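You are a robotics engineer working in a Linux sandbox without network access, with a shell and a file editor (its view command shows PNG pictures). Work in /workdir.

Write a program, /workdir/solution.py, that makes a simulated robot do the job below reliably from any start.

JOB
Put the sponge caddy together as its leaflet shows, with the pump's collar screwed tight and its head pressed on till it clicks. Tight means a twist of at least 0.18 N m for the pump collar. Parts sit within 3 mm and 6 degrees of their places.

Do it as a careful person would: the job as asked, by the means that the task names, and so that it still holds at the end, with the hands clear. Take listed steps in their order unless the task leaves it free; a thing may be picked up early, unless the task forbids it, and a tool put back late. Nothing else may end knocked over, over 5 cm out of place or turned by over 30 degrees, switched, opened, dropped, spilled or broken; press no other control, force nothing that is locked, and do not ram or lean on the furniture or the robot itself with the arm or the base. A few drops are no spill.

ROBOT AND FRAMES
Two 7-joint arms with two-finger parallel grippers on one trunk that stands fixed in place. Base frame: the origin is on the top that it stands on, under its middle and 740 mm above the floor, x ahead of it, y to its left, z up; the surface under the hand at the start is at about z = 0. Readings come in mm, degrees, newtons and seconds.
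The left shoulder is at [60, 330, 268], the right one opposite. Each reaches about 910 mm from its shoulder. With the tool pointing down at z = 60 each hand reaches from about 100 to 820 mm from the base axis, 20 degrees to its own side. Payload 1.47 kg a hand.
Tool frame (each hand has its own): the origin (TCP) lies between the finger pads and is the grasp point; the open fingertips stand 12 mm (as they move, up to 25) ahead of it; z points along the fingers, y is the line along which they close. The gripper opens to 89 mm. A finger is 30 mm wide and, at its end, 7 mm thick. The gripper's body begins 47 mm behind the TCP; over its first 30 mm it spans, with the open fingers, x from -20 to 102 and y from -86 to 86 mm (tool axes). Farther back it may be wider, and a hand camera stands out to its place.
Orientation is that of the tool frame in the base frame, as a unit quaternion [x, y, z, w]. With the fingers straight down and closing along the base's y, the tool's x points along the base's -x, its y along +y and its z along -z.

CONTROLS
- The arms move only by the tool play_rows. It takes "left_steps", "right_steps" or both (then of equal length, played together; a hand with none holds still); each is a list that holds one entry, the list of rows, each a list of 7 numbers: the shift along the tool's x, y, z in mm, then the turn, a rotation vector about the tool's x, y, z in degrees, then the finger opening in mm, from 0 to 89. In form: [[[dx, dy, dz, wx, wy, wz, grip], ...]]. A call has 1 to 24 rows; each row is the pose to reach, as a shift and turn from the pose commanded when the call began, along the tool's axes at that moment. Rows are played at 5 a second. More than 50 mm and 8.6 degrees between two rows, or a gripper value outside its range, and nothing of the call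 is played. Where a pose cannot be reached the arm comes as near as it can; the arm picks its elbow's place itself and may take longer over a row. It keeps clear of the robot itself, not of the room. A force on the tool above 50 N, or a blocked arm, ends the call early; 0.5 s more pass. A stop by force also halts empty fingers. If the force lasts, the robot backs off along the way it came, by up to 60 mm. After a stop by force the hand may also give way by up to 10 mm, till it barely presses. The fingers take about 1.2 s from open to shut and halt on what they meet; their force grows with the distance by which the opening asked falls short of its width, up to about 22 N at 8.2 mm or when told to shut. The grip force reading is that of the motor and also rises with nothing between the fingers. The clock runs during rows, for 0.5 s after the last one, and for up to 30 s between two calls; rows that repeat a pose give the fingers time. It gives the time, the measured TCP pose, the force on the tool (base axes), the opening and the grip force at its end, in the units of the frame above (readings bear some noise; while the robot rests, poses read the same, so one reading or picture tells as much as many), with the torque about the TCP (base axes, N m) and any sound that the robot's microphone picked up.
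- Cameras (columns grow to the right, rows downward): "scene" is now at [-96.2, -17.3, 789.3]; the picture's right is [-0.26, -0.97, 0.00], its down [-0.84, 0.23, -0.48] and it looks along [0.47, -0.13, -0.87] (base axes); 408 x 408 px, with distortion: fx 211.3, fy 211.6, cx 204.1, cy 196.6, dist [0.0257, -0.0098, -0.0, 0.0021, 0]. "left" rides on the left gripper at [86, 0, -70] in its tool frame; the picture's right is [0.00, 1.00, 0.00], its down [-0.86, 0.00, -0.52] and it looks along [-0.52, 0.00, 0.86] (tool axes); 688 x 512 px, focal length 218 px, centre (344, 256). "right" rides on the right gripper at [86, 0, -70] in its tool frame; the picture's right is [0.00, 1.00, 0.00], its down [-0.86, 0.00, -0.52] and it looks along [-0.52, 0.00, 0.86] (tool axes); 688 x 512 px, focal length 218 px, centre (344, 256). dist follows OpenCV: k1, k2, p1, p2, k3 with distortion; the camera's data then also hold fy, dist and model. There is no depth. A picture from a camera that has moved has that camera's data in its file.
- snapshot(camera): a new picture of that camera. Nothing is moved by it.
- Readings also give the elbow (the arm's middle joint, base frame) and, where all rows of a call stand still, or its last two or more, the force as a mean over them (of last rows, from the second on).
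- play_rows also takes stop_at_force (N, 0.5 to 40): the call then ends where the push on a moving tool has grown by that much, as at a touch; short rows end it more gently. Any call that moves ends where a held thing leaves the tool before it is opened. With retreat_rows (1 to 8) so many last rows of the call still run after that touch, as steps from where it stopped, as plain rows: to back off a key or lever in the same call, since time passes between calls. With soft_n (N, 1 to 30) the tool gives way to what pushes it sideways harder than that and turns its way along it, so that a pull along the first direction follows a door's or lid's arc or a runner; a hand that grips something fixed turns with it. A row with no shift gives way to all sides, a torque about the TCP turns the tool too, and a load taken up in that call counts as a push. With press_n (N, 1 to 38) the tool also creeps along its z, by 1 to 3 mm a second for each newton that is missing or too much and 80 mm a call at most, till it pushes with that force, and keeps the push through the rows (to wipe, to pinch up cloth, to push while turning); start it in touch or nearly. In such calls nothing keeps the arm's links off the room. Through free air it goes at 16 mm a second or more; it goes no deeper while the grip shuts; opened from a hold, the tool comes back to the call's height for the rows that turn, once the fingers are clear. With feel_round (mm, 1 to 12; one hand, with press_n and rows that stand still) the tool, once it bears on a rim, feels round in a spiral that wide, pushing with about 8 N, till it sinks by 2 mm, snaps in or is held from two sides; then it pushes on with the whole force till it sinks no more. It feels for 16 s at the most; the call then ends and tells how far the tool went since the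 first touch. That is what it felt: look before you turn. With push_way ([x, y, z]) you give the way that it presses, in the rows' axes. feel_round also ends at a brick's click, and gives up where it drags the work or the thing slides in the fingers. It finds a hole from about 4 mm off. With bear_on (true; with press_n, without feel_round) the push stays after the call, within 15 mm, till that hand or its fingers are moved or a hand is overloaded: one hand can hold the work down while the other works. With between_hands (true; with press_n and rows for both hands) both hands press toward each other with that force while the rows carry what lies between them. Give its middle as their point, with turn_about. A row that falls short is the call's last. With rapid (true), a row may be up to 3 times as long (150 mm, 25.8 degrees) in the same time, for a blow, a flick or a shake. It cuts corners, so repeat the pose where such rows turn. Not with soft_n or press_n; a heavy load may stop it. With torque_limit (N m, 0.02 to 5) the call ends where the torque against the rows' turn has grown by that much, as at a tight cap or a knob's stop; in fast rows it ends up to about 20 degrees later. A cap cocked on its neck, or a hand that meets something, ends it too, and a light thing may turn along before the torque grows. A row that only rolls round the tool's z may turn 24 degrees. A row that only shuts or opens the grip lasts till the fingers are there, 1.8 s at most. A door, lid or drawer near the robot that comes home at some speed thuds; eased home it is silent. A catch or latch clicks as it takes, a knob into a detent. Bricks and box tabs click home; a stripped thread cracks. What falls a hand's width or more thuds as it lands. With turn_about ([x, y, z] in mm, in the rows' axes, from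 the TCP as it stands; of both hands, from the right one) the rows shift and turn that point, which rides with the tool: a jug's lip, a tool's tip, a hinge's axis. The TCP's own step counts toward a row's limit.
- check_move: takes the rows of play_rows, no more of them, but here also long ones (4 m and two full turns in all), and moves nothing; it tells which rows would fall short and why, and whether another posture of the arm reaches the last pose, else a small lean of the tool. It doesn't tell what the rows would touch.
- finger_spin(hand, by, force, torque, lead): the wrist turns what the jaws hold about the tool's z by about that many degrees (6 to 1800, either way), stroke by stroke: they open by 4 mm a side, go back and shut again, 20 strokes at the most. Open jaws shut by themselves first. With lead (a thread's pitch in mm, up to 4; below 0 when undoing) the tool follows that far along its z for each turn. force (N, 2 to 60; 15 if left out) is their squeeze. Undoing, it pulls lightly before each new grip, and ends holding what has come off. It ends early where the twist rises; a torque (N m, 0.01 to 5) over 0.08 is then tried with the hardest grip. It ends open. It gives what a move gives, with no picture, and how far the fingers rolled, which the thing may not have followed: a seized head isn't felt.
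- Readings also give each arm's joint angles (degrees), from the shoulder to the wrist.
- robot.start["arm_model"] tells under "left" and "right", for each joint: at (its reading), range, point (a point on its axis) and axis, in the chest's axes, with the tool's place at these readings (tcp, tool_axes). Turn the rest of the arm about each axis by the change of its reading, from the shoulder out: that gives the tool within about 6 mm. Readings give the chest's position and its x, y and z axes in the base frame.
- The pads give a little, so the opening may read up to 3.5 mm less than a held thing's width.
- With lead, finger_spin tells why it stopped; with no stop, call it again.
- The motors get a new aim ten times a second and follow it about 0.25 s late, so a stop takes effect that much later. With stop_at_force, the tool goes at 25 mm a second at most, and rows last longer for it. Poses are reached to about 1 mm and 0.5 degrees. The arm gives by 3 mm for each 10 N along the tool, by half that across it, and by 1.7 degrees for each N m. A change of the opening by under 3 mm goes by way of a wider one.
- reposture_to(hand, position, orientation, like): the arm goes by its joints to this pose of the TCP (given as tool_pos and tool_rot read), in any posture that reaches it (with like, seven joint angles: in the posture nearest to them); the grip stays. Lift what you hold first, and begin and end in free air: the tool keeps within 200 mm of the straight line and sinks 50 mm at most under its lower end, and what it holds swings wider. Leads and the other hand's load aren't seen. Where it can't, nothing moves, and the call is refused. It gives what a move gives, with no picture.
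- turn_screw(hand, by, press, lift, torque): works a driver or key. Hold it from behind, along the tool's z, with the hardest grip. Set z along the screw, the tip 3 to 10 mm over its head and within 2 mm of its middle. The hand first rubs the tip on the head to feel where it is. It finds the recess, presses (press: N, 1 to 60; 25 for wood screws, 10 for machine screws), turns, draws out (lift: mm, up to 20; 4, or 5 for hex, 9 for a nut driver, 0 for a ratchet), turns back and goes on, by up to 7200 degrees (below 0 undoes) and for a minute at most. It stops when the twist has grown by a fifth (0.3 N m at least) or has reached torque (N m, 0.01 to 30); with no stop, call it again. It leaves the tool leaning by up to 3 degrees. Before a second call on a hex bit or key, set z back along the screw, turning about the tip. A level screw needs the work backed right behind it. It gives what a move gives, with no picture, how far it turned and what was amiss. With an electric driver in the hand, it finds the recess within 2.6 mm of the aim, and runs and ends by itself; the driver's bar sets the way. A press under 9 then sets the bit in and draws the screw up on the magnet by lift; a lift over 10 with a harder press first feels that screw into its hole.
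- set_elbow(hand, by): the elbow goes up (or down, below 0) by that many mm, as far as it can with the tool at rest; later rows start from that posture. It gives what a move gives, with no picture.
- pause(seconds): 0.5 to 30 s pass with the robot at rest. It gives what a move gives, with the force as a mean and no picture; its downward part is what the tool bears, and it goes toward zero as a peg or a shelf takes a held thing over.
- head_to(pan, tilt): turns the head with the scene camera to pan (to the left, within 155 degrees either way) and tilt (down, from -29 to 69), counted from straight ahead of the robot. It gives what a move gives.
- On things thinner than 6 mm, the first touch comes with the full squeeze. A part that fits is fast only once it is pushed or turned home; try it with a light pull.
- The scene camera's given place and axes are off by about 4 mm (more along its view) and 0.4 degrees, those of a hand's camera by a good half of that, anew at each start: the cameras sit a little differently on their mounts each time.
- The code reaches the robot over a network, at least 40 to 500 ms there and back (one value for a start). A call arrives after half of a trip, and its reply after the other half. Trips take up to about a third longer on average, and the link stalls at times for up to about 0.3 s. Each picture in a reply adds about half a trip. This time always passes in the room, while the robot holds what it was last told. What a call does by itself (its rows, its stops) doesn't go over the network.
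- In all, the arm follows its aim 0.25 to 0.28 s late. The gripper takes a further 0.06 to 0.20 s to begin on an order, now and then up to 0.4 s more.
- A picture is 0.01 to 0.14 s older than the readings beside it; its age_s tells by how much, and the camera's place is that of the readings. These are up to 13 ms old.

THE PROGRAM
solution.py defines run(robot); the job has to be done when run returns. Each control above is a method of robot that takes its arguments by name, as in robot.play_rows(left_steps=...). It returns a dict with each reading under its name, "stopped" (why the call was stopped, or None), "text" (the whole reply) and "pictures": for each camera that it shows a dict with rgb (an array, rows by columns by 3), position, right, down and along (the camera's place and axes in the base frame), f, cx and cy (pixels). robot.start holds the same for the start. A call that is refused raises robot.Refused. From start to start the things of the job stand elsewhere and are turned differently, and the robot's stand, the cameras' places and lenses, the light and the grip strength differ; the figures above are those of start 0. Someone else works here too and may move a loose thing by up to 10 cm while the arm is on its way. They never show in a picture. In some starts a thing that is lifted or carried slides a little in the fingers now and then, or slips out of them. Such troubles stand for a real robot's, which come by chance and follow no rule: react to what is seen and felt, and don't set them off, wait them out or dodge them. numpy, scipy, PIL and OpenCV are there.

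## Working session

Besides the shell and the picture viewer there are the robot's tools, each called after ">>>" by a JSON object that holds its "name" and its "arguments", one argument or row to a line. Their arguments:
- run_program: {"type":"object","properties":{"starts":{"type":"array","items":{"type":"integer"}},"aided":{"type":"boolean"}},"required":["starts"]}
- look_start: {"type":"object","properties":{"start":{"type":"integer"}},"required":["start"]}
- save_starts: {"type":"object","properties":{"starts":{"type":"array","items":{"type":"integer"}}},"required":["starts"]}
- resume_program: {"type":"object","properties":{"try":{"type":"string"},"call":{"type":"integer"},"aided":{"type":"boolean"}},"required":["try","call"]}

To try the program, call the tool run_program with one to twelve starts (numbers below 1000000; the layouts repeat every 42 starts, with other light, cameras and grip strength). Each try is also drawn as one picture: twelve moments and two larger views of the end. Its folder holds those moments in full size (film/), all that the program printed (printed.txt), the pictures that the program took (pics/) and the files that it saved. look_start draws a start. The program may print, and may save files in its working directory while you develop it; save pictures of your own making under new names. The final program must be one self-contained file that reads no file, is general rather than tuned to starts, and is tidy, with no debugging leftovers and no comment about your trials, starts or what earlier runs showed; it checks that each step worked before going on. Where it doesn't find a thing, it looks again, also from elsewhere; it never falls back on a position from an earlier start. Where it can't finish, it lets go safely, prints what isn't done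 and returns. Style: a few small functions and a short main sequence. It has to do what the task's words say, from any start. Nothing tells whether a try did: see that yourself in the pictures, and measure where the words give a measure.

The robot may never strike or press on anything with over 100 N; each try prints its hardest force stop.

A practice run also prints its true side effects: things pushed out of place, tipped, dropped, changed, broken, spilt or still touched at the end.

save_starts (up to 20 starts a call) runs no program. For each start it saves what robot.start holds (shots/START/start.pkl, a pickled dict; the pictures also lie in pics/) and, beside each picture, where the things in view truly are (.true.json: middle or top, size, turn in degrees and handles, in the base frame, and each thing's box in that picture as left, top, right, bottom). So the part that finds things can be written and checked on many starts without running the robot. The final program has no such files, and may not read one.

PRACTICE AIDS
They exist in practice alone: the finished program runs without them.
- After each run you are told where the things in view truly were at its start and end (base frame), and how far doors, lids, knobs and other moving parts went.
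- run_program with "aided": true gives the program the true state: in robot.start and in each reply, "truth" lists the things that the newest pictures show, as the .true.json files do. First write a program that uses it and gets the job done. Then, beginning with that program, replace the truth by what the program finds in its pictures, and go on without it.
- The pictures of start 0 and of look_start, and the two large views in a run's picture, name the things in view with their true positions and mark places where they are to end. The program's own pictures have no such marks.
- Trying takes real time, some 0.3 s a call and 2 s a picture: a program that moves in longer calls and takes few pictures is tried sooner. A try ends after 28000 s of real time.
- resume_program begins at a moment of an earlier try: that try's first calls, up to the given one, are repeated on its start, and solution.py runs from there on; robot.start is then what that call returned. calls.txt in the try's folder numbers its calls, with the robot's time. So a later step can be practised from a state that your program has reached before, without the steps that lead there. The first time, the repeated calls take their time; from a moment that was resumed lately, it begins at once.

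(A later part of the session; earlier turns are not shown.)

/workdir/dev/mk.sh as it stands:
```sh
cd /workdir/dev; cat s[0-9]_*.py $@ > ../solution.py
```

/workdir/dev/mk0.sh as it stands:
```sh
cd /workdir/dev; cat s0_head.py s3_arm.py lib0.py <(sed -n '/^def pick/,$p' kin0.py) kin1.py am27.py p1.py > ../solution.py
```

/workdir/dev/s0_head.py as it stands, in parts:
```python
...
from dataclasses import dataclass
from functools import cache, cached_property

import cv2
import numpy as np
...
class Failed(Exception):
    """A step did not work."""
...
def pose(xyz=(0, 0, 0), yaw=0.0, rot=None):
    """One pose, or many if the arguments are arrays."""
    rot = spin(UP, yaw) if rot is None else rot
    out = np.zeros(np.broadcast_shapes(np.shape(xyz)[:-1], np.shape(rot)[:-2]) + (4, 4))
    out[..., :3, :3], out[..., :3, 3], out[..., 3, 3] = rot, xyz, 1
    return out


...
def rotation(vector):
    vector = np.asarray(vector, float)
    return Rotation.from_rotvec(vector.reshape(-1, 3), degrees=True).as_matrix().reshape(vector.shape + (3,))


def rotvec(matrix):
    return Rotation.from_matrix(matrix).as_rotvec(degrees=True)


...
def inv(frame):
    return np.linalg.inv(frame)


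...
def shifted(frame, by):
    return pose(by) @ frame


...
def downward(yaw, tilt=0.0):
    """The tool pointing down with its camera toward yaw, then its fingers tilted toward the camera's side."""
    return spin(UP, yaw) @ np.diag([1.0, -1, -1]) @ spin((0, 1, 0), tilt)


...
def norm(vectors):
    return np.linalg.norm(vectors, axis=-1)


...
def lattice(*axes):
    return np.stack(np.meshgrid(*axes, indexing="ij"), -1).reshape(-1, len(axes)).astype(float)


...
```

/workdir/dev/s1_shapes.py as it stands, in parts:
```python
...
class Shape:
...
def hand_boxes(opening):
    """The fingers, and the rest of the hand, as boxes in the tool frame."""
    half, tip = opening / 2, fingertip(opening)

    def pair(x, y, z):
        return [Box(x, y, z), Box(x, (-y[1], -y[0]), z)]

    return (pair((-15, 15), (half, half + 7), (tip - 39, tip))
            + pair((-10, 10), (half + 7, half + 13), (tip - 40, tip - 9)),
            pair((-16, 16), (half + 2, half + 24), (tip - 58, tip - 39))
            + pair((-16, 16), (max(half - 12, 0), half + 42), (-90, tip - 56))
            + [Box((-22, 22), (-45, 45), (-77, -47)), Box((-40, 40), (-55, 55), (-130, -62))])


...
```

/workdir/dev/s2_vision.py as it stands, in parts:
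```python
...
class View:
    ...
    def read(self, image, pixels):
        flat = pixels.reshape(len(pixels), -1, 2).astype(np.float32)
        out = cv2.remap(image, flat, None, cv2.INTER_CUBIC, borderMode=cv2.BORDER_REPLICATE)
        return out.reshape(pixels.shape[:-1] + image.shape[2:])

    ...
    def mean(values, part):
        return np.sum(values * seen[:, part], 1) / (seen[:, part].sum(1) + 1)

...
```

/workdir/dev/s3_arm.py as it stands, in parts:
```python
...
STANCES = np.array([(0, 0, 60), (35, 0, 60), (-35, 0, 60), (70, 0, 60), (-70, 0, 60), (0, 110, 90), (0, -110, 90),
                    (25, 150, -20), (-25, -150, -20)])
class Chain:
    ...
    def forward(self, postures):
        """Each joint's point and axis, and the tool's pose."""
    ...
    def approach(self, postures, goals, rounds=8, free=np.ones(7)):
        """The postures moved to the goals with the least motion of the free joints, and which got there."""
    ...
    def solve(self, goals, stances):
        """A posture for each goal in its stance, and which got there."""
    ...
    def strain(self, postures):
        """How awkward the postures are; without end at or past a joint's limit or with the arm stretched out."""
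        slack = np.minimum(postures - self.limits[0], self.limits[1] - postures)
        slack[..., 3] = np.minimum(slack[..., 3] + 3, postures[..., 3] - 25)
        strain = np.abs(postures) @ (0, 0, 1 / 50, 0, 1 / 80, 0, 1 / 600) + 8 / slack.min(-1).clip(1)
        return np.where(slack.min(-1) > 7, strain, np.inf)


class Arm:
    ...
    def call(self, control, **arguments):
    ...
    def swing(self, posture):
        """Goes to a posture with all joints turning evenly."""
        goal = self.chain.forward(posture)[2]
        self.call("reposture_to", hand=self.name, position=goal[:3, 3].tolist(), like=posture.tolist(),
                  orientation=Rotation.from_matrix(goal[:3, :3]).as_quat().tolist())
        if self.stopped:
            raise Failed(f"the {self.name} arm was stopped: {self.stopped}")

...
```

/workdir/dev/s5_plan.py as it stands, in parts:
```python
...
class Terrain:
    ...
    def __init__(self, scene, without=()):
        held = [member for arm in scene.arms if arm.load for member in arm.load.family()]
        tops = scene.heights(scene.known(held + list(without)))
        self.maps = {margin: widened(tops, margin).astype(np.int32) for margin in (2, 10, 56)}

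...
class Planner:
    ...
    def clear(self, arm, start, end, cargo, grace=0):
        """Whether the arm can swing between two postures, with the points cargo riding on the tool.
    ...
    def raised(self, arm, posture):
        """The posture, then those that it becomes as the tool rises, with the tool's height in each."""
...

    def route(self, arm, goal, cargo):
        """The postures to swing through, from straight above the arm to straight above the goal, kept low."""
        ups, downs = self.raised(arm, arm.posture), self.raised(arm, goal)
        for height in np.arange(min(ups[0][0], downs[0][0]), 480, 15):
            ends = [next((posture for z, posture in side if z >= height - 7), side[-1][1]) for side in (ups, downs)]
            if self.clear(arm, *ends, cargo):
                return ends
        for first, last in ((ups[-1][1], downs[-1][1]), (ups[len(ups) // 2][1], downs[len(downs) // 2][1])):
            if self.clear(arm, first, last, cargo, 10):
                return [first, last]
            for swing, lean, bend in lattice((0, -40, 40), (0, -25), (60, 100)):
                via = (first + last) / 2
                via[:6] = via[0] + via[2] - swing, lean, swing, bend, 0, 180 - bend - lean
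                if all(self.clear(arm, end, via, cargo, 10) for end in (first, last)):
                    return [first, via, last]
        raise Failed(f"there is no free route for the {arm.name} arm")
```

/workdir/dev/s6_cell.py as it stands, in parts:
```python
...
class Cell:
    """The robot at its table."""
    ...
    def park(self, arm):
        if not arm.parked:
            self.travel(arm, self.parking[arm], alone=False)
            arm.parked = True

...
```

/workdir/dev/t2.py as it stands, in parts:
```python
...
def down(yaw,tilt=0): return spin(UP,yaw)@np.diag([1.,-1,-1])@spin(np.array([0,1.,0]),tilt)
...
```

```bash
cd /workdir/dev; python3 - <<'E'
s=open('s1_shapes.py').read()
s=s.replace('''            + pair((-10, 10), (half + 7, half + 13), (tip - 40, tip - 9)),
            pair((-16, 16), (half + 2, half + 24), (tip - 58, tip - 39))
            + pair((-16, 16), (max(half - 12, 0), half + 42), (-90, tip - 56))
''','''            + pair((-10, 10), (half + 7, half + 13), (tip - 40, tip - 9))
            + pair((-16, 16), (half + 2, half + 24), (tip - 58, tip - 39)),
            pair((-16, 16), (max(half - 12, 0), half + 42), (-90, tip - 56))
''')
open('s1_shapes.py','w').write(s)
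s=open('s5_plan.py').read()
old=s[s.index('    def route('):]
new='''    def detours(self, arm, posture):
        """Postures near this one that the arm can swing to, with the tool farther from the side wall."""
        tool = arm.chain.forward(posture)[2]
        goals = shifted(tool, lattice((-50, 0, 50), (60, 120), (0, -60)) @ self.terrain.axes.T)
        postures, there = arm.chain.approach(np.tile(posture, (len(goals), 1)), goals)
        return postures[there & np.isfinite(arm.chain.strain(postures))]

    def route(self, arm, goal, cargo):
        """The postures to swing through, from straight above the arm to straight above the goal, kept low."""
        ups, downs = self.raised(arm, arm.posture), self.raised(arm, goal)
        pairs = [[next((posture for z, posture in side if z >= height - 7), side[-1][1]) for side in (ups, downs)]
                 for height in np.arange(min(ups[0][0], downs[0][0]), 480, 15)]
        for ends in pairs:
            if self.clear(arm, *ends, cargo):
                return ends
        for first, last in pairs[len(pairs) // 2::3] + pairs[-1:]:
            vias = [first, *self.detours(arm, first), *self.detours(arm, last), *self.upright(first, last)]
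            outs = [via for via in vias if self.clear(arm, first, via, cargo, 10)]
            ins = [via for via in vias if self.clear(arm, last, via, cargo, 10)]
            for out, into in sorted(product(outs, ins), key=lambda ends: norm(ends[0] - ends[1]))[:40]:
                if out is into or self.clear(arm, out, into, cargo):
                    return [first, out, into, last]
        raise Failed(f"there is no free route for the {arm.name} arm")

    @staticmethod
    def upright(first, last):
        """Postures about halfway between two, with the arm drawn in and the tool pointing down."""
        turn, roll = (first[0] + first[2] + last[0] + last[2]) / 2, (first[6] + last[6]) / 2
        return [np.array([turn - swing, lean, swing, bend, 0, 180 - bend - lean, roll])
                for swing, lean, bend in lattice((0, -40, 40), (0, -25), (60, 100))]
'''
s=s.replace(old,new)
s=s.replace('''        self.maps = {margin''','''        self.axes = scene.mat[:3, :3]
        self.maps = {margin''')
open('s5_plan.py','w').write(s)
s=open('s0_head.py').read()
s=s.replace("from functools import cache, cached_property\n","from functools import cache, cached_property\nfrom itertools import product\n")
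open('s0_head.py','w').write(s)
s=open('s3_arm.py').read()
s=s.replace('''        goal = self.chain.forward(posture)[2]
        self.call("reposture_to"''','''        goal = self.chain.forward(posture)[2]
        if np.abs(posture - self.posture).max() < 2:
            return
        self.call("reposture_to"''')
open('s3_arm.py','w').write(s)
E
python3 off.py -v 27 | cut -c1-170
```

```text
===== pan
set aside pan
plan pan left grip 2.0 cost 2.4 (0, [74, 58, 0, 61, 0, 61, -14], 0) (0, [64, 30, 0, 112, 0, 39, 4], 0)
plan pan left grip 0.0 cost 0.5 (0, [67, 37, 0, 100, 0, 43, 7], 0) (0, [59, 26, 0, 117, 0, 37, -121], 0)
===== grid
plan grid right grip 1.0 cost 2.8 (15, [-8, 2, 0, 159, 41, 5, 127], 0) (15, [38, 12, 0, 134, -17, 45, -39], 0)
===== divider
plan divider right grip 0.6 cost 1.3 (0, [-8, 15, 0, 128, 0, 37, -4], 0) (0, [30, 0, 0, 144, 0, 36, -150], 0)
===== flask
plan flask right grip 0.0 cost 0.4 (0, [8, -5, 0, 149, 0, 35, 18], 0) (0, [41, 9, 0, 131, 0, 40, -4], 0)
===== pump
plan pump right grip 0.0 cost 0.3 (0, [46, 21, 0, 106, 0, 53, 0], 0) (0, [41, 2, 0, 128, 0, 50, -4], 0)
===== collar
plan collar right grip 0.0 cost 0.3 (0, [63, 24, 0, 122, 0, 34, 4], 0) (0, [41, 3, 0, 129, 0, 48, -4], 0)
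screw 1.4 left [ 66.  21.   0. 128. -77.  56. -38.] [ 41.   3.   0. 128.   0.  48.  26.] 0
 ['stopped', 'left_tool_pos', 'left_tool_rot', 'left_joint angles', 'left_gripper_width', 'left_contact_force', 'left_wrist_torque', 'right_tool_pos', 'right_tool_rot', '
===== head
plan head right grip 0.0 cost 0.7 (0, [74, 2, 0, 156, 0, 23, -138], 0) (0, [41, 0, 0, 126, 0, 54, -49], 0)
===== pot
plan pot left grip 0.0 cost 0.6 (0, [71, 10, 0, 138, 0, 32, 2], 0) (0, [57, 41, 0, 87, 0, 52, -18], 0)
===== brush
plan brush left grip 0.0 cost 0.7 (0, [65, -24, 0, 169, 0, 35, 3], 0) (0, [57, 39, 0, 86, 0, 55, -3], 0)
===== rail
plan rail right grip 0.0 cost 1.2 (30, [16, 35, 0, 81, 8, 93, -75], 0) (30, [23, 22, 0, 101, 11, 85, -71], 0)
27 ok  12s 335 maxcost 2.8 ['pan>pan']
```

```bash
cd /workdir/dev; cat > offall.sh <<'E'
cd /workdir/dev; L=${@:-$(seq 0 41)}; echo $L | xargs -n 3 -P 2 python3 off.py | sort -n | cut -c1-230
E
(bash offall.sh > /tmp/offall.txt 2>&1 &) ; bash mk.sh
```

```text
(no output)
```

>>> {"name": "run_program", "arguments": {
  "starts": [2]
}}

```text
start 2: the program crashed; ended at 284 s after 192 calls; force stops 0; side effects: caddy pan is still touched; picture: runs/019_start2/film.png
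truly, at the start (base frame, mm): caddy base middle [422.0, -379.0, 27.0], turned -90.0 degrees; drip pan middle [164.0, -459.0, 11.0], turned -73.0 degrees; drain grid middle [374.0, -601.0, 16.0], turned 125.0 degrees; sponge divider middle [488.0, -586.0, 30.0], turned -78.0 degrees; soap flask middle [206.0, -324.0, 56.0], turned -59.0 degrees; pump unit middle [535.0, -206.0, 76.0], turned -101.0 degrees; brush pot middle [493.0, -65.0, 24.0], turned -86.0 degrees; knob brush middle [294.0, -378.0, 40.0], turned -42.0 degrees; rail bow middle [524.0, -410.0, 75.0], turned -90.0 degrees; pump collar middle [411.0, -73.0, 10.0], turned -92.0 degrees; pump head middle [241.0, -236.0, 11.0], turned -108.0 degrees; scrap tray middle [305.0, 0.0, 11.0], turned 0.0 degrees; turned pump stand middle [535.0, -206.0, 50.0], turned -101.0 degrees; slotted block middle [488.0, -586.0, 11.0], turned -78.0 degrees
truly, at the end (base frame, mm): caddy base middle [422.0, -379.0, 27.0], turned -90.0 degrees; drip pan middle [310.0, -381.0, 382.0], turned -90.0 degrees; drain grid middle [374.0, -601.0, 16.0], turned 125.0 degrees; sponge divider middle [488.0, -586.0, 30.0], turned -78.0 degrees; soap flask middle [324.0, -139.0, 56.0], turned -139.0 degrees; pump unit middle [535.0, -206.0, 76.0], turned -101.0 degrees; brush pot middle [493.0, -65.0, 24.0], turned -86.0 degrees; knob brush middle [419.0, -160.0, 40.0], turned -3.0 degrees; rail bow middle [524.0, -410.0, 75.0], turned -90.0 degrees; pump collar middle [411.0, -73.0, 10.0], turned -92.0 degrees; pump head middle [241.0, -236.0, 11.0], turned -108.0 degrees
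sed a move: it found no way there; nothing moved
the right arm refused a move: it found no way there; nothing moved
the right arm refused a move: it found no way there; nothing moved
search base 0 True
the right arm refused a move: it found no way there; nothing moved
the right arm refused a move: it found no way there; nothing moved
the right arm refused a move: it found no way there; nothing moved
the right arm refused a move: it found no way there; nothing moved
the right arm refused a move: it found no way there; nothing moved
the right arm refused a move: it found no way there; nothing moved
the right arm refused a move: it found no way there; nothing moved
the right arm refused a move: it found no way there; nothing moved
the right arm refused a move: it found no way there; nothing moved
the right arm refused a move: it found no way there; nothing moved
search base 0 True
the base was not found; trying again
the right arm refused a move: it found no way there; nothing moved
the right arm refused a move: it found no way there; nothing moved
the right arm refused a move: it found no way there; nothing moved
search base 0 True
the right arm refused a move: it found no way there; nothing moved
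the right arm refused a move: it found no way there; nothing moved
the right arm refused a move: it found no way there; nothing moved
the right arm refused a move: it found no way there; nothing moved
the right arm refused a move: it found no way there; nothing moved
the right arm refused a move: it found no way there; nothing moved
the right arm refused a move: it found no way there; nothing moved
the right arm refused a move: it found no way there; nothing moved
the right arm refused a move: it found no way there; nothing moved
the right arm refused a move: it found no way there; nothing moved
search base 0 True
Traceback (most recent call last):
  File "solution.py", line 1678, in run
    cell.persist(lambda: cell.advance(cell.things[name], cell.seat(name)))
    ~~~~~~~~~~~~^^^^^^^^^^^^^^^^^^^^^^^^^^^^^^^^^^^^^^^^^^^^^^^^^^^^^^^^^^
  File "solution.py", line 1599, in persist
    self.find(thing)
    ~~~~~~~~~^^^^^^^
  File "solution.py", line 1351, in find
    raise Failed(f"the {thing.name} was not found")
<run_path>.Failed: the base was not found
```

```bash
cd /workdir/dev; grep -v "refused" ../runs/019_start2/printed.txt | cut -c1-170 | head -90; wc -l ../solution.py; ls s[0-9]_*
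```

```text
search flask 0.66 [[-0.0, -0.0, 1.0], [205.9, -324.0, -0.1]]
search pot 0.7 [[0.0, -0.0, 1.0], [492.2, -65.6, 0.0]]
search rail block 0.8 [[0.0, 0.0, 1.0], [523.9, -410.6, -0.1]]
search pump stand 0.67 [[-0.0, -0.0, 1.0], [534.1, -207.1, 0.1]]
search base 0.68 [[-0.0, 0.0, 1.0], [420.6, -378.8, 0.0]]
search divider 0.59 [[0.0, -0.0, 1.0], [487.3, -584.9, 5.0]]
search tray 0.66 [[-0.0, -0.0, 1.0], [304.4, -0.5, -0.0]]
search leaflet 0.56 [[0.5, -0.0, 0.9], [594.6, -386.3, 1.2]]
search brush 0.65 [[-0.0, -0.0, 1.0], [292.8, -377.6, 0.1]]
search pan 0.65 [[-0.0, 0.0, 1.0], [162.8, -459.1, 0.0]]
search grid 0.63 [[0.0, 0.0, 1.0], [373.1, -599.7, -0.0]]
search collar 0.6 [[-0.0, -0.0, 1.0], [411.8, -73.0, 0.0]]
search head 0.51 [[0.0, -0.0, 1.0], [243.6, -223.1, -0.1]]
===== pan
plan pan right grip 1.1 cost 13.9 (15, [-130, 1, 25, 163, -152, -27, 32], 0) (15, [-41, 3, 25, 149, -168, -14, 152], 16392)
set aside flask
plan flask left grip 0.5 cost 1.5 (15, [73, 48, 0, 72, 17, 61, 84], 0) (15, [61, 34, 0, 92, 0, 69, 1], 0)
  track flask 0.57 0.71 [ 1.5 -0.8 -0. ] [ 0.  -0.1  0. ]
    settle 0.25 0.29    settle 1.08 0.07    settle 0.75 0.07    settle 0.85 0.07
gripped flask 51.8 [-0.6 -0.3  0.5]
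  track flask 0.58 0.69 [-0.1 -0.6 -0.6] [ 0.3  0.9 -0.1]
  track flask 0.65 0.68 [ 0.4  0.  -0.1] [-0.1 -0.2  0. ]
    settle 0.88 0.24    settle 0.88 0.24    settle 0.84 0.35    settle 0.29 0.19
insert flask [ 1.1 -0.4  0.7] [-0.5  0.3  0.6] stopped in row 4 (left hand): the force on the tool changed by as much as was asked; the commanded pose now lies on the row
plan pan right grip 1.1 cost 11.2 (15, [-130, 1, 25, 163, -152, -27, 32], 0) (15, [-41, 3, 25, 149, -168, -14, 152], 16384)
set aside brush
plan brush right grip 0.0 cost 1.3 (0, [-12, -31, 0, 174, 0, 37, -3], 0) (0, [25, 2, 0, 144, 0, 34, -5], 0)
  track brush 0.6 0.67 [-0.8  0.1 -0. ] [0.  0.1 0. ]
    settle 0.13 0.16    settle 0.25 0.16    settle 1.15 0.48    settle 0.80 0.42
gripped brush 31.5 [0.6 0.1 0.4]
  track brush 0.47 0.55 [ 0.7 -0.4 -0.7] [-0.7 -2.4 -0. ]
  track brush 0.44 0.54 [ 0.7 -0.1 -1.3] [ 0.5 -1.9  0. ]
    settle 3.13 1.79    settle 0.61 0.21    settle 1.12 0.21    settle 0.79 0.36
insert brush [0.8 1.2 2.9] [-0.9 -0.2 -1. ] stopped in row 3 (right hand): the force on the tool changed by as much as was asked; the commanded pose now lies on the row's
  track brush 0.45 0.56 [-2.3  0.6  3. ] [-0.7  4.6 -0.1]
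  track brush 0.49 0.56 [ 1.4 -0.3 -1.6] [ 0.7 -2.1  0. ]
    settle 2.18 2.16    settle 0.25 0.21    settle 0.83 0.21    settle 0.62 0.21
insert brush [1.6 0.6 1. ] [ 0.  -0.8  1. ] stopped in row 5 (right hand): the force on the tool changed by as much as was asked; the commanded pose now lies on the row's
plan pan right grip 1.1 cost 7.9 (15, [-130, 1, 25, 163, -152, -27, 32], 0) (15, [-41, 3, 25, 149, -168, -14, 152], 0)
  track pan 0.56 0.61 [ 0.3 -0.3 -0. ] [-0.   0.   0.1]
    settle 0.90 0.23    settle 0.57 0.28    settle 0.70 0.23    settle 1.13 0.23
gripped pan 13.8 [-0.3  0.1 -1.7]
  track base 0.0 0.0 
  track base 0.0 0.32 
the base is no longer where it was; trying again
search base 0 True
search base 0 True
the base was not found; trying again
search base 0 True
search base 0 True
the base was not found; trying again
search base 0 True
search base 0 True
the base was not found; trying again
search base 0 True
search base 0 True
the base was not found; trying again
search base 0 True
search base 0 True
the base was not found; trying again
search base 0 True
search base 0 True
the base was not found; trying again
search base 0 True
search base 0 True
Traceback (most recent call last):
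  File "solution.py", line 1678, in run
    cell.persist(lambda: cell.advance(cell.things[name], cell.seat(name)))
    ~~~~~~~~~~~~^^^^^^^^^^^^^^^^^^^^^^^^^^^^^^^^^^^^^^^^^^^^^^^^^^^^^^^^^^
  File "solution.py", line 1599, in persist
    self.find(thing)
    ~~~~~~~~~^^^^^^^
  File "solution.py", line 1351, in find
    raise Failed(f"the {thing.name} was not found")
<run_path>.Failed: the base was not found
1682 ../solution.py
s0_head.py
s1_shapes.py
s2_vision.py
s3_arm.py
s4_scene.py
s5_plan.py
s6_cell.py
s7_job.py
s8_main.py
```

```bash
cat /tmp/offall.txt; pgrep -f off.py | wc -l
```

```text
                                          ~~~^^^
                                          ~~~^^^
                                         ~~~~~~~~~~~~~~~~~^^^^^^^^^^^^
                                         ~~~~~~~~~~~~~~~~~^^^^^^^^^^^^
                         ~~~~~~~~~~~~^^^^^^^^^^^^^^^^^^^^^^^^^^^^^^^^^^^^
                         ~~~~~~~~~~~~^^^^^^^^^^^^^^^^^^^^^^^^^^^^^^^^^^^^
                 ~~~~~~~~~~~~~^^^^^^^^^^^^^
                 ~~~~~~~~~~~~~^^^^^^^^^^^^^
           ~~~~~~^~~~~~~~~~~~~~~~~~~~~~~~~~~~~~~~~~~~~~~~~~~~~~~~~~~~~~~~
           ~~~~~~^~~~~~~~~~~~~~~~~~~~~~~~~~~~~~~~~~~~~~~~~~~~~~~~~~~~~~~~
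       ~~~~~~^^
       ~~~~~~^^
    cell.persist(lambda: cell.advance(cell.things[name], cell.seat(name)))
    cell.persist(lambda: cell.advance(cell.things[name], cell.seat(name)))
    cell.persist(lambda: cell.advance(cell.things[name], cell.seat(name)))
    cell.persist(lambda: cell.advance(cell.things[name], cell.seat(name)))
    elif plan := self.transfer(thing, seat):
    elif plan := self.transfer(thing, seat):
    if action():
    if action():
    return frame @ pose(yaw=first + np.arange(0, 360, self.period or 15))
    return frame @ pose(yaw=first + np.arange(0, 360, self.period or 15))
    takes = planner.grip_ways(arm, grip, thing.shape.twins(thing.pose), [40 * UP])
    takes = planner.grip_ways(arm, grip, thing.shape.twins(thing.pose), [40 * UP])
    with contextlib.redirect_stdout(buf): run(f)
    with contextlib.redirect_stdout(buf): run(f)
    ~~~~~~~~~~~~^^^^^^^^^^^^^^^^^^^^^^^^^^^^^^^^^^^^^^^^^^^^^^^^^^^^^^^^^^
    ~~~~~~~~~~~~^^^^^^^^^^^^^^^^^^^^^^^^^^^^^^^^^^^^^^^^^^^^^^^^^^^^^^^^^^
  File "/workdir/dev/off.py", line 38, in one
  File "/workdir/dev/off.py", line 38, in one
  File "/workdir/dev/s1_shapes.py", line 112, in twins
  File "/workdir/dev/s1_shapes.py", line 112, in twins
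  File "/workdir/dev/s7_job.py", line 101, in advance
  File "/workdir/dev/s7_job.py", line 101, in advance
  File "/workdir/dev/s7_job.py", line 249, in persist
  File "/workdir/dev/s7_job.py", line 249, in persist
  File "/workdir/dev/s7_job.py", line 67, in transfer
  File "/workdir/dev/s7_job.py", line 67, in transfer
  File "/workdir/dev/s8_main.py", line 71, in <lambda>
  File "/workdir/dev/s8_main.py", line 71, in <lambda>
  File "/workdir/dev/s8_main.py", line 71, in run
  File "/workdir/dev/s8_main.py", line 71, in run
 pan 2s 0 maxcost 0 []
 pan 2s 0 maxcost 0 []
0 FAILED the pan cannot be set there with this grip pan 10s 14 maxcost 2.4 ['pan>pan', 'pan: free route for the left arm', 'pan: be set there with this grip']
ValueError: matmul: Input operand 0 does not have enough dimensions (has 0, gufunc core with signature (n?,k),(k,m?)->(n?,m?) requires 1)
ValueError: matmul: Input operand 0 does not have enough dimensions (has 0, gufunc core with signature (n?,k),(k,m?)->(n?,m?) requires 1)
1 ok  13s 325 maxcost 3.8 ['pan>brush']
2 ok  15s 349 maxcost 14.4 ['pan>flask', 'pan>brush']
3 FAILED there is no free route for the right arm head 35s 255 maxcost 6.5 ['pan>flask', 'pan>pot', 'collar: free route for the left arm', 'head:free route for the right arm']
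4 FAILED the work does not get on pan 105s 669 maxcost 2.3 ['pan>pan']
5 FAILED the work does not get on pan 60s 703 maxcost 2.4 ['pan>pan']
6 FAILED there is no free route for the right arm head 14s 241 maxcost 3.4 ['pan>pan', 'pan>brush', 'head:free route for the right arm']
7 FAILED the work does not get on pan 46s 665 maxcost 1.6 ['pan>pan']
8 ok  32s 348 maxcost 3.9 ['pan>pan', 'pan>brush']
9 FAILED the work does not get on pan 46s 696 maxcost 1.5 ['pan>pan']
10 ok  21s 376 maxcost 13.1 ['pan>pan', 'pan>flask', 'pan>brush']
11 Traceback (most recent call last):
12 FAILED no hand can get hold of the collar collar 27s 162 maxcost 4.3 ['pan>pot', 'collar>collar', 'collar:d can get hold of the collar']
13 ok  21s 351 maxcost 5.0 ['pan>pan', 'pan>flask', 'collar:do not both get to the flask']
14 ok  17s 292 maxcost 4.1 ['head:free route for the right arm']
15 FAILED there is no free route for the right arm head 23s 247 maxcost 4.7 ['pan>pan', 'pan>flask', 'head>head', 'head:free route for the right arm']
16 ok  16s 325 maxcost 4.6 ['pan>brush', 'head:free route for the right arm']
17 FAILED there is no free route for the right arm head 14s 196 maxcost 7.0 ['head:free route for the right arm']
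18 FAILED there is no free route for the right arm head 28s 195 maxcost 5.5 ['head>brush', 'head:free route for the right arm']
19 ok  44s 358 maxcost 6.3 ['pan>pot', 'collar: free route for the left arm', 'head>brush', 'head: free route for the left arm']
20 ok  22s 372 maxcost 6.6 ['pan>pan', 'pan>flask', 'pan>head']
21 ok  15s 332 maxcost 5.9 ['pan>brush']
22 FAILED there is no free route for the right arm head 17s 243 maxcost 6.6 ['pan>collar', 'pan>head', 'head:free route for the right arm']
23 FAILED there is no free route for the right arm head 15s 246 maxcost 4.5 ['pan>pan', 'pan>brush', 'head:free route for the right arm']
24 FAILED the work does not get on pan 43s 699 maxcost 1.4 ['pan>pan']
25 ok  21s 335 maxcost 3.8 ['pan>pan', 'head:free route for the right arm']
26 FAILED the work does not get on pan 60s 665 maxcost 0.5 ['pan>pan']
27 ok  19s 335 maxcost 2.8 ['pan>pan']
28 FAILED the work does not get on pan 68s 670 maxcost 3.3 ['pan>pan']
29 FAILED the two hands do not both get to the flask collar 13s 181 maxcost 4.9 ['pan>grid', 'collar:do not both get to the flask']
30 ok  14s 296 maxcost 5.4 []
31 Traceback (most recent call last):
32 FAILED there is no free route for the right arm pan 52s 135 maxcost 9.4 ['pan>pan', 'pan>brush', 'pan>collar', 'pan:free route for the right arm']
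33 FAILED the work does not get on pan 74s 695 maxcost 1.2 ['pan>pan']
34 ok  24s 358 maxcost 7.1 ['pan>collar', 'pan:free route for the right arm', 'head:free route for the right arm']
35 FAILED the work does not get on pan 52s 701 maxcost 1.2 ['pan>pan']
36 ok  17s 298 maxcost 4.1 []
37 FAILED there is no free route for the right arm head 35s 224 maxcost 4.8 ['pan>brush', 'head:free route for the right arm']
38 ok  15s 328 maxcost 5.6 ['pan>flask']
39 ok  12s 326 maxcost 7.8 ['pan>pot', 'head:free route for the right arm']
40 FAILED the work does not get on pot 91s 993 maxcost 4.5 ['pan>pan', 'pan>brush', 'head:free route for the right arm', 'pot>pot']
41 FAILED the work does not get on pan 39s 696 maxcost 3.7 ['pan>pan']
0
```

```bash
cd /workdir/dev; cat > p3.py <<'E'


def run(robot):
    cell = Cell(robot);a=cell.right
    cell.park(cell.left)
    T=pose((380,-250,300),rot=downward(10))
    q=a.chain.solve(T[None],STANCES[:1])[0][0];a.swing(q)
    rng=np.random.default_rng(1)
    C=[a.tool.copy()]
    def rows(R,**k):
        R=np.array(R,float);R=np.c_[R,np.zeros((len(R),6-R.shape[1]))]
        a.call('play_rows',right_steps=[np.c_[R,np.full(len(R),89)].tolist()],**k)
        C[0]=C[0]@pose(R[-1,:3],rot=rotation(R[-1,3:]))
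        e=inv(C[0])@a.tool
        return np.r_[e[:3,3],rotvec(e[:3,:3])]
    def stats(n,E): E=np.array(E);print(n,'mean',E.mean(0).round(2),'sd',E.std(0).round(2))
    np.set_printoptions(suppress=True)
    E=[rows([[0,0,0]]*3) for _ in range(5)];stats('still',E)
    E=[rows([[0.25,0,0]]*3) for _ in range(8)];print(np.array(E)[:,:3].round(2).T)
    E=[rows([[-0.25,0,0]]*3) for _ in range(8)];print(np.array(E)[:,:3].round(2).T)
    def d(): return rng.normal(size=3)*(0.7,0.7,0.2)
    E=[rows([d()]*4) for _ in range(10)];stats('direct',E)
    for h in (4,10):
        E=[]
        for _ in range(10):
            x=d();E.append(rows([x+(0,0,-h)]*2+[x+(0,0,-h*k) for k in (0.5,0.2,0,0,0)]))
        stats(f'from above {h}',E)
    E=[]
    for _ in range(10):
        x=d();E.append(rows([x+r*np.array([np.cos(t),np.sin(t),0]) for r,t in zip(np.linspace(2.5,0,16),np.arange(16)*np.pi/2.5)]+[x]*2))
    stats('spiral',E)
    E=[]
    for _ in range(8):
        x=d();rows([x+(0,0,-10)]*2);E.append(rows([(0,0,5),(0,0,10),(0,0,10),(0,0,10)],stop_at_force=4))
    stats('guarded',E)
    rows([(0,0,-20)]*3);E=[rows([(0,0,4)]*3) for _ in range(8)];print(np.array(E)[:,:3].round(2).T)
    print([rows([[0,0,0]]*1)[:3].round(2).tolist() for _ in range(3)])
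E
bash mk.sh p3.py
```

```text
(no output)
```

>>> {"name": "run_program", "arguments": {
  "starts": [2]
}}

```text
start 2: the program ran to its end; ended at 167 s after 92 calls; force stops 0; side effects: none; picture: runs/020_start2/film.png
truly, at the start (base frame, mm): caddy base middle [422.0, -379.0, 27.0], turned -90.0 degrees; drip pan middle [164.0, -459.0, 11.0], turned -73.0 degrees; drain grid middle [374.0, -601.0, 16.0], turned 125.0 degrees; sponge divider middle [488.0, -586.0, 30.0], turned -78.0 degrees; soap flask middle [206.0, -324.0, 56.0], turned -59.0 degrees; pump unit middle [535.0, -206.0, 76.0], turned -101.0 degrees; brush pot middle [493.0, -65.0, 24.0], turned -86.0 degrees; knob brush middle [294.0, -378.0, 40.0], turned -42.0 degrees; rail bow middle [524.0, -410.0, 75.0], turned -90.0 degrees; pump collar middle [411.0, -73.0, 10.0], turned -92.0 degrees; pump head middle [241.0, -236.0, 11.0], turned -108.0 degrees; scrap tray middle [305.0, 0.0, 11.0], turned 0.0 degrees; turned pump stand middle [535.0, -206.0, 50.0], turned -101.0 degrees; slotted block middle [488.0, -586.0, 11.0], turned -78.0 degrees
truly, at the end (base frame, mm): caddy base middle [422.0, -379.0, 27.0], turned -90.0 degrees; drip pan middle [164.0, -459.0, 11.0], turned -73.0 degrees; drain grid middle [374.0, -601.0, 16.0], turned 125.0 degrees; sponge divider middle [488.0, -586.0, 30.0], turned -78.0 degrees; soap flask middle [206.0, -324.0, 56.0], turned -59.0 degrees; pump unit middle [535.0, -206.0, 76.0], turned -101.0 degrees; brush pot middle [493.0, -65.0, 24.0], turned -86.0 degrees; knob brush middle [294.0, -378.0, 40.0], turned -42.0 degrees; rail bow middle [524.0, -410.0, 75.0], turned -90.0 degrees; pump collar middle [411.0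, -73.0, 10.0], turned -92.0 degrees; pump head middle [241.0, -236.0, 11.0], turned -108.0 degrees; turned pump stand middle [535.0, -206.0, 50.0], turned -101.0 degrees; long drilled block middle [525.0, -410.0, 17.0], turned -90.0 degrees; scrap tray middle [305.0, 0.0, 11.0], turned 0.0 degrees; leaflet middle [687.0, -386.0, 133.0], turned -90.0 degrees
still mean [-0.01  0.61 -0.1   0.11  0.01  0.23] sd [0. 0. 0. 0. 0. 0.]
[[ 0.49  0.14 -0.11 -0.26 -0.51  0.14 -0.11  0.35]
 [-0.17 -0.19 -0.19 -0.17 -0.17  0.5   0.5   1.03]
 [-0.2  -0.1  -0.1  -0.1  -0.1   0.1   0.1   0.1 ]]
[[-0.46 -0.11  0.14  0.39  0.64 -0.54 -0.29 -0.04]
 [ 0.74  0.76  0.76  0.76  0.76  0.81  0.81  0.81]
 [ 0.1   0.1   0.1   0.1   0.1   0.3   0.2   0.2 ]]
direct mean [0.16 0.32 0.27 0.11 0.01 0.23] sd [0.53 0.36 0.3  0.   0.   0.  ]
from above 4 mean [0.41 0.16 0.04 0.11 0.01 0.23] sd [0.44 0.23 0.42 0.   0.   0.  ]
from above 10 mean [ 0.14  0.03 -0.    0.11  0.01  0.23] sd [0.33 0.46 0.39 0.   0.   0.  ]
spiral mean [0.22 0.13 0.11 0.11 0.01 0.23] sd [0.43 0.45 0.21 0.   0.   0.  ]
guarded mean [-0.19  0.42 -0.16  0.11  0.01  0.23] sd [0.27 0.37 0.37 0.   0.   0.  ]
[[-1.28 -1.09 -0.85  0.13  0.07 -0.52 -0.66 -0.26]
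 [ 0.05  0.08 -0.18 -0.61  0.8   0.09  0.27  0.24]
 [ 0.46  0.36 -0.14  0.16  0.16  0.46 -0.64  0.06]]
[[-0.26, 0.24, -0.04], [-0.26, 0.24, -0.04], [-0.26, 0.24, -0.04]]
```

```bash
cd /workdir; ls -la . dev; wc -l dev/s*.py
```

```text
.:
total 112
drwxr-xr-x  7 agent agent  4096 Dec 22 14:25 .
drwxr-xr-x 22 root  root   4096 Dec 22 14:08 ..
drwxr-xr-x  2 agent agent  4096 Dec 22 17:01 dev
drwxr-xr-x  2 agent agent  4096 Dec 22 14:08 pics
drwxr-xr-x 24 agent agent  4096 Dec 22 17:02 runs
drwxr-xr-x 50 agent agent  4096 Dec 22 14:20 shots
-rw-r--r--  1 agent agent 84387 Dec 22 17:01 solution.py
drwxr-xr-x  3 agent agent  4096 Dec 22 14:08 start0

dev:
total 27032
drwxr-xr-x 2 agent agent     4096 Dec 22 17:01 .
drwxr-xr-x 7 agent agent     4096 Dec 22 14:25 ..
-rw-r--r-- 1 agent agent   891831 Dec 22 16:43 a.png
-rw-r--r-- 1 agent agent     1544 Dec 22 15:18 am27.py
-rw-r--r-- 1 agent agent     2697 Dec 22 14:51 cal27.pkl
-rw-r--r-- 1 agent agent     1124 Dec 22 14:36 cam.py
-rw-r--r-- 1 agent agent 13225978 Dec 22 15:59 col.pkl
-rw-r--r-- 1 agent agent     1998 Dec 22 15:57 col.py
-rw-r--r-- 1 agent agent     3106 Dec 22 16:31 dv.py
-rw-r--r-- 1 agent agent     1495 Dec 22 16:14 fake.py
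-rw-r--r-- 1 agent agent     2806 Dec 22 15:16 kin0.py
-rw-r--r-- 1 agent agent      637 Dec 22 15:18 kin1.py
-rw-r--r-- 1 agent agent     1641 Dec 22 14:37 kin_t.py
-rw-r--r-- 1 agent agent  2574783 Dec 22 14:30 leaf.png
-rw-r--r-- 1 agent agent     2724 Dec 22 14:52 lib0.py
-rw-r--r-- 1 agent agent       53 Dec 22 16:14 mk.sh
-rw-r--r-- 1 agent agent      124 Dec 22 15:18 mk0.sh
-rw-r--r-- 1 agent agent     2564 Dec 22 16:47 off.py
-rw-r--r-- 1 agent agent      103 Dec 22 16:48 offall.sh
-rw-r--r-- 1 agent agent    10494 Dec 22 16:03 old_s1.txt
-rw-r--r-- 1 agent agent     4533 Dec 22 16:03 old_s2.txt
-rw-r--r-- 1 agent agent    15591 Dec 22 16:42 old_s2_stereo.txt
-rw-r--r-- 1 agent agent     8354 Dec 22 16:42 old_s4.txt
-rw-r--r-- 1 agent agent      876 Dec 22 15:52 p1.py
-rw-r--r-- 1 agent agent      442 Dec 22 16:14 p2.py
-rw-r--r-- 1 agent agent     1722 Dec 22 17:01 p3.py
-rw-r--r-- 1 agent agent   144473 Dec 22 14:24 pl0.png
-rw-r--r-- 1 agent agent   146221 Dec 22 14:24 pl1.png
-rw-r--r-- 1 agent agent    98915 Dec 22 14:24 pl2.png
-rw-r--r-- 1 agent agent     3998 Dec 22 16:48 s0_head.py
-rw-r--r-- 1 agent agent    13249 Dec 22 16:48 s1_shapes.py
-rw-r--r-- 1 agent agent    14149 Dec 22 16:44 s2_vision.py
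-rw-r--r-- 1 agent agent     8561 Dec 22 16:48 s3_arm.py
-rw-r--r-- 1 agent agent     8695 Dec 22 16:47 s4_scene.py
-rw-r--r-- 1 agent agent     9816 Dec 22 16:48 s5_plan.py
-rw-r--r-- 1 agent agent     7608 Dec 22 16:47 s6_cell.py
-rw-r--r-- 1 agent agent    12565 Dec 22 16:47 s7_job.py
-rw-r--r-- 1 agent agent     4024 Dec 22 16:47 s8_main.py
-rw-r--r-- 1 agent agent  2942634 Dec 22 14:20 sc0.png
-rw-r--r-- 1 agent agent  2899697 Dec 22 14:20 sc1.png
-rw-r--r-- 1 agent agent  2916226 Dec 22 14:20 sc2.png
-rw-r--r-- 1 agent agent  1491186 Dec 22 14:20 sc3.png
-rw-r--r-- 1 agent agent     1534 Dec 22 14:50 t1.py
-rw-r--r-- 1 agent agent      550 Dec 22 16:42 t10.py
-rw-r--r-- 1 agent agent      346 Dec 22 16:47 t11.py
-rw-r--r-- 1 agent agent      868 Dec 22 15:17 t2.py
-rw-r--r-- 1 agent agent     1596 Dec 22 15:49 t3.py
-rw-r--r-- 1 agent agent      597 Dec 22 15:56 t4.py
-rw-r--r-- 1 agent agent     1588 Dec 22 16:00 t5.py
-rw-r--r-- 1 agent agent      405 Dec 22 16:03 t6.py
-rw-r--r-- 1 agent agent      140 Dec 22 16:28 t7.py
-rw-r--r-- 1 agent agent      396 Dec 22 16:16 t8.py
-rw-r--r-- 1 agent agent     1136 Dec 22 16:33 t9.py
-rw-r--r-- 1 agent agent      293 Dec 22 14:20 tr.py
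-rw-r--r-- 1 agent agent    43134 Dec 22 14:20 truth.txt
  133 dev/s0_head.py
  259 dev/s1_shapes.py
  271 dev/s2_vision.py
  161 dev/s3_arm.py
  184 dev/s4_scene.py
  196 dev/s5_plan.py
  147 dev/s6_cell.py
  256 dev/s7_job.py
   75 dev/s8_main.py
 1682 total
```

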